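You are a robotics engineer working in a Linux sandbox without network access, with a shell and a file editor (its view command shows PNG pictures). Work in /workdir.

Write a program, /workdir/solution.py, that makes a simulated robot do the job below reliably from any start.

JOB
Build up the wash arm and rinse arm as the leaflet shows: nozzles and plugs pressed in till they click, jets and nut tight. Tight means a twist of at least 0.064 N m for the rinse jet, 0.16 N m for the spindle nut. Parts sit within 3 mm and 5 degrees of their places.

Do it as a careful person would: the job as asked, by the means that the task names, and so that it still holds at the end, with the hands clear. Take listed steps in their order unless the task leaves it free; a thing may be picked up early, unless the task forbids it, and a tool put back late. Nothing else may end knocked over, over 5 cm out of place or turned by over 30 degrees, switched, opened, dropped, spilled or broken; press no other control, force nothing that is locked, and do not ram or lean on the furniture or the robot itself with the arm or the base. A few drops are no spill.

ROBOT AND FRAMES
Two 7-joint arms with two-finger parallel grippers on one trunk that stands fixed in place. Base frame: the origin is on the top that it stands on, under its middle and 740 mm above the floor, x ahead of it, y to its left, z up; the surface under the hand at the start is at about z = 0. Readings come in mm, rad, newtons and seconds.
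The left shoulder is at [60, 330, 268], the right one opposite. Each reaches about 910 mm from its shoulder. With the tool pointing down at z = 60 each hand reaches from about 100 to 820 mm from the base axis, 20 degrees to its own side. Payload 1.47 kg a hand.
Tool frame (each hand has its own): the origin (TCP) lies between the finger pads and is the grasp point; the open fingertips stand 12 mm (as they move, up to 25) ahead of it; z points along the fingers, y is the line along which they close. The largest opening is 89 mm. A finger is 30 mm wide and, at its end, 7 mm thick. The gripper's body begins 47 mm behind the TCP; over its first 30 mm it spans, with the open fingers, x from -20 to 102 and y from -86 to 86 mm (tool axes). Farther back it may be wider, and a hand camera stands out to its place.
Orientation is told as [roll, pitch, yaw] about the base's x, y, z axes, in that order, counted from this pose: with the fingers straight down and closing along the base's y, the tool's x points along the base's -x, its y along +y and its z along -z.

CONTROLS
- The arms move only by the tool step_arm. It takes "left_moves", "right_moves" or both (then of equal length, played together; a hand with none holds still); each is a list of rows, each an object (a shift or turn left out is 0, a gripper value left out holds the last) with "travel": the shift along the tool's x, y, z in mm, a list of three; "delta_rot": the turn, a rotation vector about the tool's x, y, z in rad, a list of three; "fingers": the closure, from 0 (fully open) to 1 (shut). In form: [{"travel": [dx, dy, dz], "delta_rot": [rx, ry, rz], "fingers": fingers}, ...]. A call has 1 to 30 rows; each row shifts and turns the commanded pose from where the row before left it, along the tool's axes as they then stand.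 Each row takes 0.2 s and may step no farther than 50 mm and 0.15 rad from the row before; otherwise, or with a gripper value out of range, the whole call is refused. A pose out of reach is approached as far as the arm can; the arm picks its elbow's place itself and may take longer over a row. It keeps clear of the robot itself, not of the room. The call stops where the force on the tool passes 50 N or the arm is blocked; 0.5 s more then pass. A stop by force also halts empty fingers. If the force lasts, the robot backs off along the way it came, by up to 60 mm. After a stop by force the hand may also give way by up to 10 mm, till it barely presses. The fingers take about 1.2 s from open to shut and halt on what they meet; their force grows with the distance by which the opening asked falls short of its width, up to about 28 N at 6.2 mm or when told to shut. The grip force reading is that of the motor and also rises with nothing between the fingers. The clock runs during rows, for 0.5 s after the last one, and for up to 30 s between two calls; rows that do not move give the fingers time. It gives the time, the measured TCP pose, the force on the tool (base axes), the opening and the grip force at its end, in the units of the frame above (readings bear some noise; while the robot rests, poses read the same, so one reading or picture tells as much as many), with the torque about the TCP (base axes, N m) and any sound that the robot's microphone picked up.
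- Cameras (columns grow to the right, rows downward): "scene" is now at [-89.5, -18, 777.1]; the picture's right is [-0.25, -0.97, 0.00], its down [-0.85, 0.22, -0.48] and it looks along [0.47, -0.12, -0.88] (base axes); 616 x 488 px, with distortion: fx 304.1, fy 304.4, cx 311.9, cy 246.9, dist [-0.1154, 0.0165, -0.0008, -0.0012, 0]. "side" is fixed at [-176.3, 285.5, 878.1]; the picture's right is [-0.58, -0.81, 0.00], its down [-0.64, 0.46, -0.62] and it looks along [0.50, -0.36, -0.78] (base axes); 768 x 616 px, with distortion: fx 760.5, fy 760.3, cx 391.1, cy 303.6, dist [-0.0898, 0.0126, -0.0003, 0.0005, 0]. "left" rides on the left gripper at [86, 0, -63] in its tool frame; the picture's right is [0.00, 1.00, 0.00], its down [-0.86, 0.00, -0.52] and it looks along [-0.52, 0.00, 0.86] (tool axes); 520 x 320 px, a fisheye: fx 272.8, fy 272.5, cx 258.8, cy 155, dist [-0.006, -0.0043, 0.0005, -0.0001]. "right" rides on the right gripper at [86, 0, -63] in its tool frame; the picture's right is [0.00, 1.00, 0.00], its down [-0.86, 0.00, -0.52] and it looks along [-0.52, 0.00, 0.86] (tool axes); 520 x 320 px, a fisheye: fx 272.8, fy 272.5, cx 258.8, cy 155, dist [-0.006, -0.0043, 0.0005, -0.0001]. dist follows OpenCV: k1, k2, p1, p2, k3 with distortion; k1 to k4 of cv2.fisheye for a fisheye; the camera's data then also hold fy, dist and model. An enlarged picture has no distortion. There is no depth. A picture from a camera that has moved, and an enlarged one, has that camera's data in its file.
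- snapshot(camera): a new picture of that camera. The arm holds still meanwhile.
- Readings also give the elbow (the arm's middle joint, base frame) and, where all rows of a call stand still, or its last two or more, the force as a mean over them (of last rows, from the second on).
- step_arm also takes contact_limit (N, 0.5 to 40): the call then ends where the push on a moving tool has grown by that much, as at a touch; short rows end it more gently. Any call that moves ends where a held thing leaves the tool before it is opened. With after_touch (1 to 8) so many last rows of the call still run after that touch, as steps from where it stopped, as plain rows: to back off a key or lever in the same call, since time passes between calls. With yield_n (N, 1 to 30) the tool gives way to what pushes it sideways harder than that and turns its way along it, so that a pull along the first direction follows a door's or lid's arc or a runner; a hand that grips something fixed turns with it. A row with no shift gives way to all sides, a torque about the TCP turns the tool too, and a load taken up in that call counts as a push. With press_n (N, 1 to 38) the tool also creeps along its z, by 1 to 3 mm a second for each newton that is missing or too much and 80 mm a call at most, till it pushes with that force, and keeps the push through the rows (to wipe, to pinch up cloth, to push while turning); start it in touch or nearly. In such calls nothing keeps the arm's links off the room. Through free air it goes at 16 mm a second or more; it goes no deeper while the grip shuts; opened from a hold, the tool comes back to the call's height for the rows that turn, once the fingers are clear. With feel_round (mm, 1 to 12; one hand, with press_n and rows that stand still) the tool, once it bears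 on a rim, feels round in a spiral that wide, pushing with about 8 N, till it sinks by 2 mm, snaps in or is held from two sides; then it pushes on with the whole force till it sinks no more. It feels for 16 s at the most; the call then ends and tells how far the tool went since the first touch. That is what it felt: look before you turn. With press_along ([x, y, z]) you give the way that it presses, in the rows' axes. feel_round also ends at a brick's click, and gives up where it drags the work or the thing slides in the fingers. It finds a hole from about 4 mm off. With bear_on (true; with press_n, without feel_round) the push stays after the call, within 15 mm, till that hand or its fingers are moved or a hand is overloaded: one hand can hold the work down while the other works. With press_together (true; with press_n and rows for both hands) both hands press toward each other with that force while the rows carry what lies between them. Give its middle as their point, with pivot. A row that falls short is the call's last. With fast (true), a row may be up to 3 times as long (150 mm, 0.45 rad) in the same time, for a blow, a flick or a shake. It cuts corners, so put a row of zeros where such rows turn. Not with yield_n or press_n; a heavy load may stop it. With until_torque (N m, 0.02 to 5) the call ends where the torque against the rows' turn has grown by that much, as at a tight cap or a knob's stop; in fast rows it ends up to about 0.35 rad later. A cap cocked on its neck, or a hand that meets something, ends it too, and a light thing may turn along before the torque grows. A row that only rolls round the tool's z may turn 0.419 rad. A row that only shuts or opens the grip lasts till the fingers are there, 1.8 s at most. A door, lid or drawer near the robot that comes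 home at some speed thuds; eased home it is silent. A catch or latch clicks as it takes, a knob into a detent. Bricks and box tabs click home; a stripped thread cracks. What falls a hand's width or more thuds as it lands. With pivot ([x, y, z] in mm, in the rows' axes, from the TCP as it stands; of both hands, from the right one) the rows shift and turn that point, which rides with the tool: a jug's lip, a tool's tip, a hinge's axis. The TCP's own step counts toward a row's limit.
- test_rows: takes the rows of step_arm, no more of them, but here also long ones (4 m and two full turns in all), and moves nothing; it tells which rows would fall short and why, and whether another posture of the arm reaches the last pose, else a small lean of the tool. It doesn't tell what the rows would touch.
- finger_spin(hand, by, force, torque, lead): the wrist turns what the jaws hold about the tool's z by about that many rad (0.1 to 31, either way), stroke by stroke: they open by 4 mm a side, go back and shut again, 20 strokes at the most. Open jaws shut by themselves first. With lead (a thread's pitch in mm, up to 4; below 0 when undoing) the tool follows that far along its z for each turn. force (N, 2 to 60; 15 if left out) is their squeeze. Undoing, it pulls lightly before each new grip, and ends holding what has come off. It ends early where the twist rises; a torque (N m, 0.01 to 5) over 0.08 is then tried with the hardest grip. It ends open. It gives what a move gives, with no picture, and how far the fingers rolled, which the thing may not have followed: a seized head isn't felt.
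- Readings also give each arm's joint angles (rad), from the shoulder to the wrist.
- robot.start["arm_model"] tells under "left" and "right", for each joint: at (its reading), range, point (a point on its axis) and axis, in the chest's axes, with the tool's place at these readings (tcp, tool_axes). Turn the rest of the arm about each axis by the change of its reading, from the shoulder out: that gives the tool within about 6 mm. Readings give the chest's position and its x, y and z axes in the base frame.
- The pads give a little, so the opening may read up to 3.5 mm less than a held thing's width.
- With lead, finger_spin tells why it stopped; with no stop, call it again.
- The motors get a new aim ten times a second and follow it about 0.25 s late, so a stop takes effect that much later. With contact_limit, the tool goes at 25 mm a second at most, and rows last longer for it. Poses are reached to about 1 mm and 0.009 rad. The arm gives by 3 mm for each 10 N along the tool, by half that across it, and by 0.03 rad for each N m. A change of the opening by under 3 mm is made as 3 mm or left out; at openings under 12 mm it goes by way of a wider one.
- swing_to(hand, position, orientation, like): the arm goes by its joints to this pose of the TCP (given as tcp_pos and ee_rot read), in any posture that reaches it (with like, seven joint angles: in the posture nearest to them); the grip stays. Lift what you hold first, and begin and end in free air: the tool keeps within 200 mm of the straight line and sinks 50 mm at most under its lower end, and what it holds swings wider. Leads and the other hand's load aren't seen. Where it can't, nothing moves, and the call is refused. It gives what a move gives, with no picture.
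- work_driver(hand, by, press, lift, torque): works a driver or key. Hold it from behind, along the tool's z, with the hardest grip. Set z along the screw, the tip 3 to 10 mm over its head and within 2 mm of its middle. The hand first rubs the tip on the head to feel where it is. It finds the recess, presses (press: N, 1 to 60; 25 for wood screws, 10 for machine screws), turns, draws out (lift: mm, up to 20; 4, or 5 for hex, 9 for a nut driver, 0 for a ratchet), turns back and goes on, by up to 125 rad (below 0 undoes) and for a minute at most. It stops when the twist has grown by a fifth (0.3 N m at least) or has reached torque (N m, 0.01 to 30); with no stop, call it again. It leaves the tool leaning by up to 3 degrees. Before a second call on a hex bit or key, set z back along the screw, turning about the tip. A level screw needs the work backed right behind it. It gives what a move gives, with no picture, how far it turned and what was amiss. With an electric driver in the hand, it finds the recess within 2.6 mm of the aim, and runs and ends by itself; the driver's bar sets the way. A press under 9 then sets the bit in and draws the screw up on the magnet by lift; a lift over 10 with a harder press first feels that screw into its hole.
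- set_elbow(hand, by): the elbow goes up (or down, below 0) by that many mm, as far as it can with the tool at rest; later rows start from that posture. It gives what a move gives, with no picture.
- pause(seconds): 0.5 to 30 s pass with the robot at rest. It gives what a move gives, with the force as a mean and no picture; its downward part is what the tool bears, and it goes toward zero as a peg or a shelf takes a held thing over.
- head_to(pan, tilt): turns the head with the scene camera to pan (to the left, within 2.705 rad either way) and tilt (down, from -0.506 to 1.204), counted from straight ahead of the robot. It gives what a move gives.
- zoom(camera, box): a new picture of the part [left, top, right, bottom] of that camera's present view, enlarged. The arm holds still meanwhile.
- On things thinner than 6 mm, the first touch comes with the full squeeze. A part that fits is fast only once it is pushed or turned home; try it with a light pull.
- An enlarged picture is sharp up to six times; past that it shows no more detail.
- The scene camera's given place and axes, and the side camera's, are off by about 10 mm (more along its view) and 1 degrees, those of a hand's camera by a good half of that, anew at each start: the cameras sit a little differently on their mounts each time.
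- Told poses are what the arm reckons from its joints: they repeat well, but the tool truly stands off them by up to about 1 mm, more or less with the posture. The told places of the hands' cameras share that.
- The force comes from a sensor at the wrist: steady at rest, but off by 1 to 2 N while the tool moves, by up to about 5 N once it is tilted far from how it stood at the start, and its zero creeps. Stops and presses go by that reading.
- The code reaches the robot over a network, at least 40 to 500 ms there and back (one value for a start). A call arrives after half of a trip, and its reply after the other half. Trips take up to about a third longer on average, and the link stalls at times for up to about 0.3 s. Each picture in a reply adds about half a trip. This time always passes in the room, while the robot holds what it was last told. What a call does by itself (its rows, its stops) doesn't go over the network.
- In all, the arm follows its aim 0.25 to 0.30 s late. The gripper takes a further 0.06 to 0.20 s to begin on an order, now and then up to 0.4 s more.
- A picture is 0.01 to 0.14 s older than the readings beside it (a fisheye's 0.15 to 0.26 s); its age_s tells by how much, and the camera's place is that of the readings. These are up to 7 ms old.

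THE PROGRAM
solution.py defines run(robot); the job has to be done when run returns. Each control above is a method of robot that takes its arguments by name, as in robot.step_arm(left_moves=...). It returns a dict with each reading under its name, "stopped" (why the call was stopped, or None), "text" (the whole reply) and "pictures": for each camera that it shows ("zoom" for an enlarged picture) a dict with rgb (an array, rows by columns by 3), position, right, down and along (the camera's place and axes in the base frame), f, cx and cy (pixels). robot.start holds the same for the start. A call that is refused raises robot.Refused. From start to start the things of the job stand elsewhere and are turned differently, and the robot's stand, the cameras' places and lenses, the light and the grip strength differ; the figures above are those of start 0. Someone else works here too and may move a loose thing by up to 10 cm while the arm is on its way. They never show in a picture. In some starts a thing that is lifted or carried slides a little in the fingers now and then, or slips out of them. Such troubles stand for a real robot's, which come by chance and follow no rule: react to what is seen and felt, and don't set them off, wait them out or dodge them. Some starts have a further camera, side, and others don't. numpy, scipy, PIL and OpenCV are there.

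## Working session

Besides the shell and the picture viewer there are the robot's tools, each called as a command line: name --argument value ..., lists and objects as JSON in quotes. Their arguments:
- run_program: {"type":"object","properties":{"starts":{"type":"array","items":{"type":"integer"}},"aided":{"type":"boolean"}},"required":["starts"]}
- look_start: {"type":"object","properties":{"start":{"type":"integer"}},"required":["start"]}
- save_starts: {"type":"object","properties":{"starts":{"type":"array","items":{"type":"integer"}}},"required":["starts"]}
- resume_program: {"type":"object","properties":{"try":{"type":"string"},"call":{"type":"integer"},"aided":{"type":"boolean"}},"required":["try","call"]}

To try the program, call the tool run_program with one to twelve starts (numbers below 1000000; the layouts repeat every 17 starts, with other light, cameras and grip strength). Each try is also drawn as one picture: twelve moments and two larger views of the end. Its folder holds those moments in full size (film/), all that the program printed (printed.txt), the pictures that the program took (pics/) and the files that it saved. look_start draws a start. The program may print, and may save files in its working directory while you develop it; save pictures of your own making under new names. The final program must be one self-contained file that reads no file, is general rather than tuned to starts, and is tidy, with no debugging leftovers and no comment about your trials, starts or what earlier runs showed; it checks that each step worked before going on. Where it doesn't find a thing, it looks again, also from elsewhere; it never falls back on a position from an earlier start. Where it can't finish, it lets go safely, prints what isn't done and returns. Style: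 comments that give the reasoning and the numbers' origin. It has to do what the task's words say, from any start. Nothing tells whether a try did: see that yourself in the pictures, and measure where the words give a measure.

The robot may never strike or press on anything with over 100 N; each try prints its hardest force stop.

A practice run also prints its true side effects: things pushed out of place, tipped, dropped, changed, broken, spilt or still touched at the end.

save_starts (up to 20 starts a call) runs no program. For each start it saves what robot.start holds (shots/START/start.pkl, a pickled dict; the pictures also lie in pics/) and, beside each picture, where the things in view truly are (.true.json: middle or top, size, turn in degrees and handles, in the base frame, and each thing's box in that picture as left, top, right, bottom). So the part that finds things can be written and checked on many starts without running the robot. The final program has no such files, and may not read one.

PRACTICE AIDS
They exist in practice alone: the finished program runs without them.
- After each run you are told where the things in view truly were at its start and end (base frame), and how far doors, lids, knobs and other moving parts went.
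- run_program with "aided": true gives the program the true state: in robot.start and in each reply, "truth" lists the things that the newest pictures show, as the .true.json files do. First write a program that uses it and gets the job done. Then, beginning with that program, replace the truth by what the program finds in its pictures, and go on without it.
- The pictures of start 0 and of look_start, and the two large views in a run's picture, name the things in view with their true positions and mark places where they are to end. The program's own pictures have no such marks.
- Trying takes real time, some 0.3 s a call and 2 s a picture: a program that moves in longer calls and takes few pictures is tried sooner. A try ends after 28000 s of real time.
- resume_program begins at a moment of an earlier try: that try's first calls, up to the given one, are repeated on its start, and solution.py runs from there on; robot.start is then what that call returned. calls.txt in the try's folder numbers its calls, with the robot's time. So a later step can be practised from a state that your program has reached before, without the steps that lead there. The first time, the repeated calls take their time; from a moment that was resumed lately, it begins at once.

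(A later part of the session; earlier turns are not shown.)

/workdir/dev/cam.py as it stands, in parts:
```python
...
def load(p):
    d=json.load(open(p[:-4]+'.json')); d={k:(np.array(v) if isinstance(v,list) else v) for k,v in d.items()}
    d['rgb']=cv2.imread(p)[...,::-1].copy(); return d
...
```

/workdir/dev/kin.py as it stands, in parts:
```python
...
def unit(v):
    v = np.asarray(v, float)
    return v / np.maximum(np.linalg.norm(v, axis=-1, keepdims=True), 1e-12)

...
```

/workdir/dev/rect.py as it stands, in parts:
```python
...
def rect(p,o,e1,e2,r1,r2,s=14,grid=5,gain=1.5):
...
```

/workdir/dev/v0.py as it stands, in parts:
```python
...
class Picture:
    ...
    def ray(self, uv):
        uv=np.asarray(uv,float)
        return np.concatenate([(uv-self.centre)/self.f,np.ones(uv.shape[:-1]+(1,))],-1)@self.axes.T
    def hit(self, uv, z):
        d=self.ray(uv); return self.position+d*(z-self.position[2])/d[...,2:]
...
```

View /tmp/a.png

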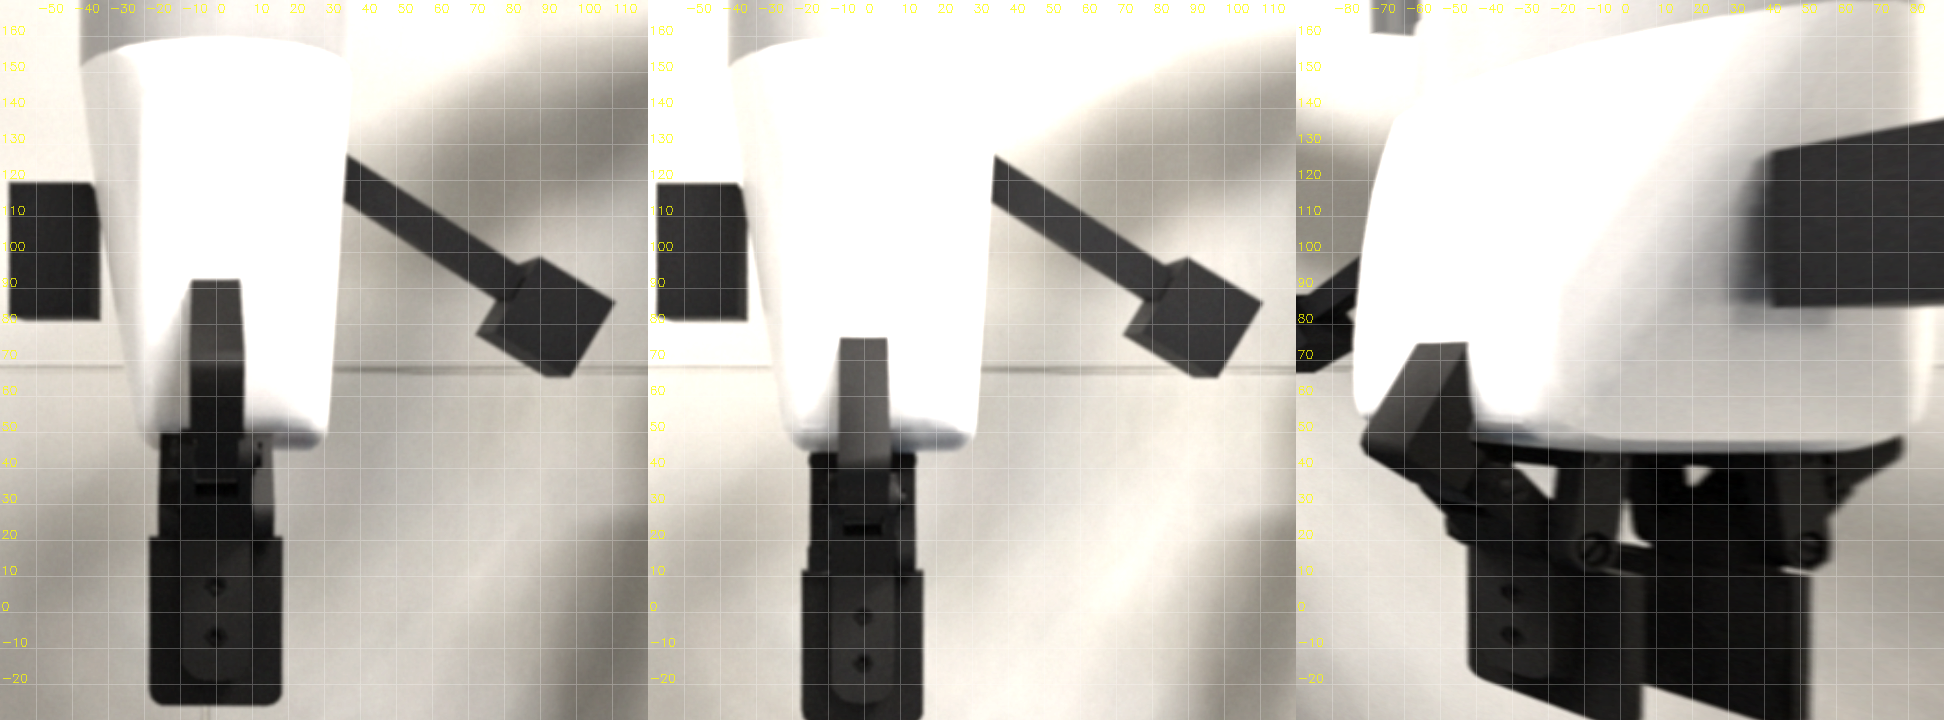

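View /tmp/b.png

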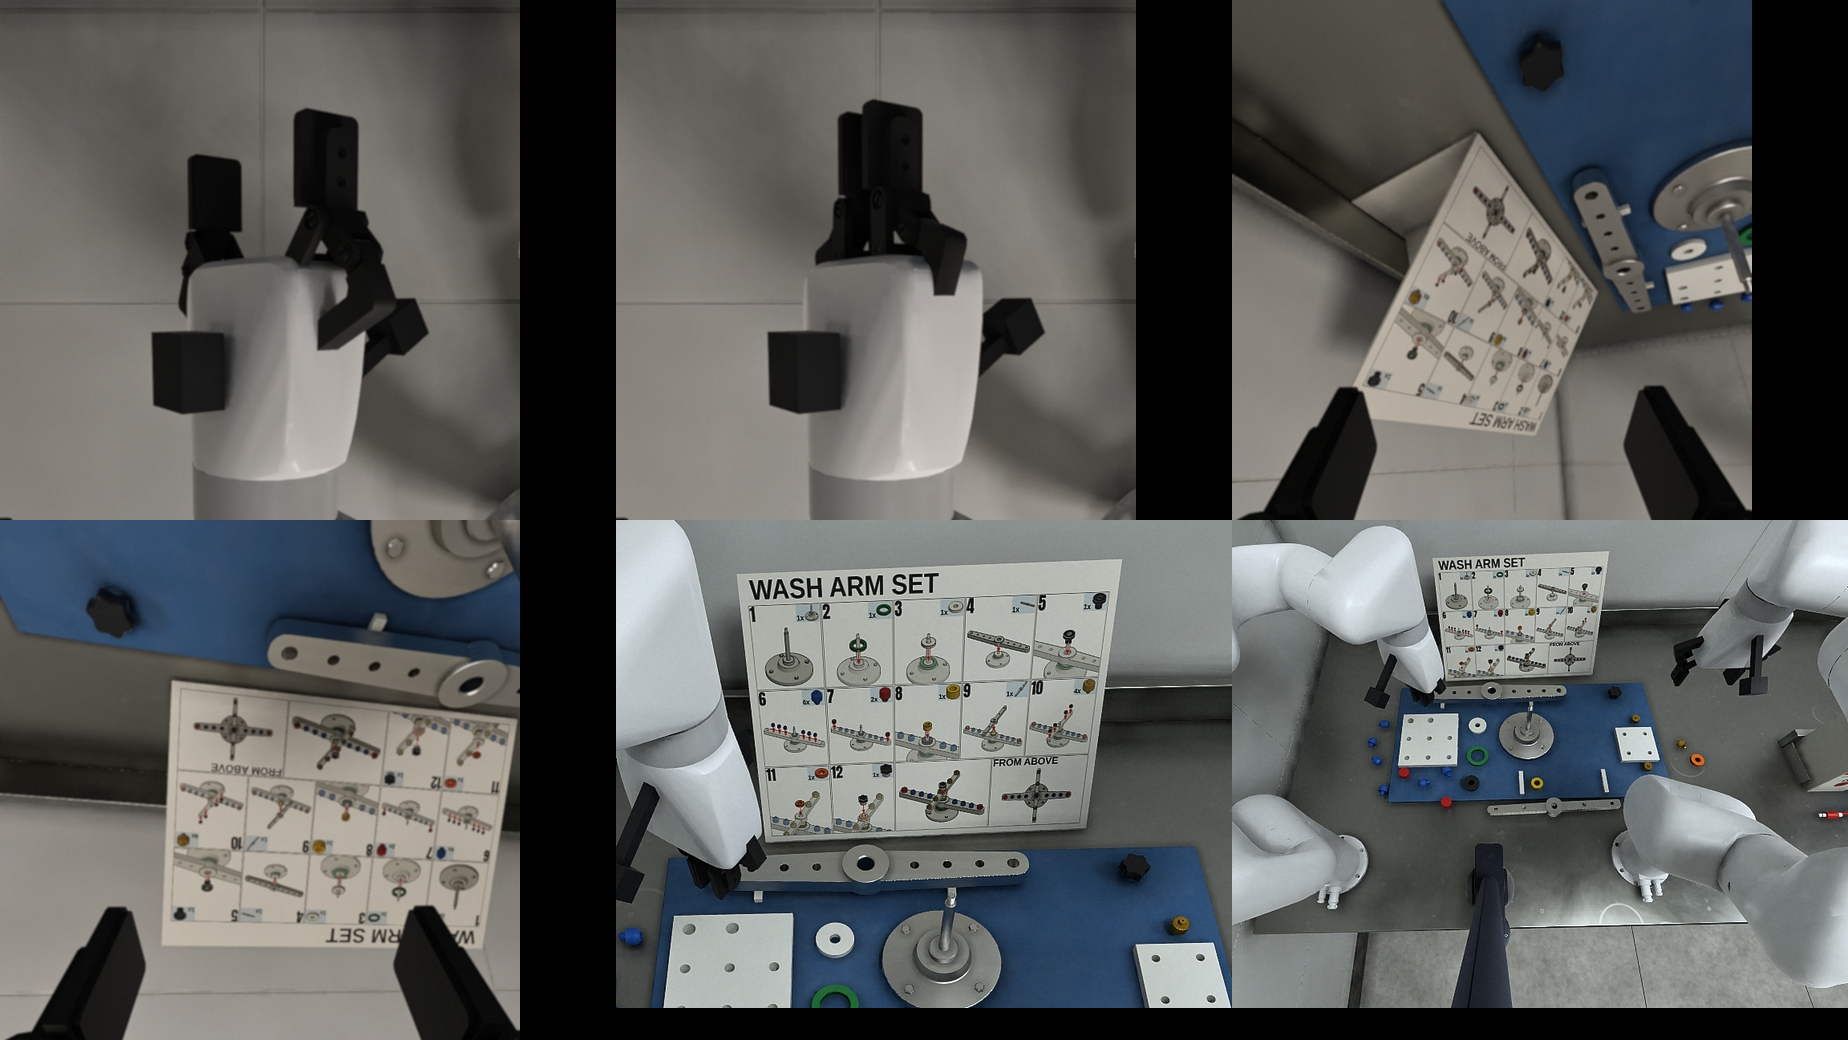

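```bash
cd /workdir; cat > /tmp/t.py <<'E'
import sys; sys.path.insert(0,'dev')
from rect import *
L=pickle.load(open('runs/007_start0/log.pkl','rb'))
P=[Picture(e['pic'],e['cam'],MT[e['cam']]) for e in L]
def tri(*o):
    A=np.zeros((3,3));b=np.zeros(3)
    for i,uv in o:
        d=unit(P[i].ray(uv));M=np.eye(3)-np.outer(d,d);A+=M;b+=M@P[i].position
    return np.linalg.solve(A,b)
print('br',tri((8,(470,308)),(6,(246,131)),(7,(172,160))))
print('bl',tri((8,(151,320)),(6,(366,291))))
print('tl',tri((8,(121,54)),(6,(305,435)),(7,(483,428))))
print('tr',tri((8,(506,39)),(7,(162,425))))
p=P[9]
for n,uv,z in (('mat fl',(170,167),8),('mat fr',(416,163),8),('mat nl',(156,281),8),('unit',(545,217),0),('unit2',(570,268),0),('pole',(256,323),20),('wall front',(440,90),30),('wall l',(103,125),0),('wall l',(22,412),0)): print(n,p.hit(uv,z))
im=rect(P[9],[0,0,8],[0,-1,0],[1,0,0],(-550,950),(-100,750),1.2,grid=50,gain=1.2);cv2.imwrite('/tmp/a.png',im)
E
python3 /tmp/t.py
```

```text
br [ 574.67 -304.45    4.6 ]
bl [563.39 112.2    6.37]
tl [710.14 118.58 265.09]
tr [ 724.43 -299.57  264.89]
mat fl [540.69 235.82   8.  ]
mat fr [ 536.61 -454.22    8.  ]
mat nl [202.2  236.38   8.  ]
unit [ 357.75 -751.92    0.  ]
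unit2 [ 214.93 -755.26    0.  ]
pole [94.94  2.27 20.  ]
wall front [ 801.76 -580.41   30.  ]
wall l [714.45 458.6    0.  ]
wall l [-69.24 477.79   0.  ]
```

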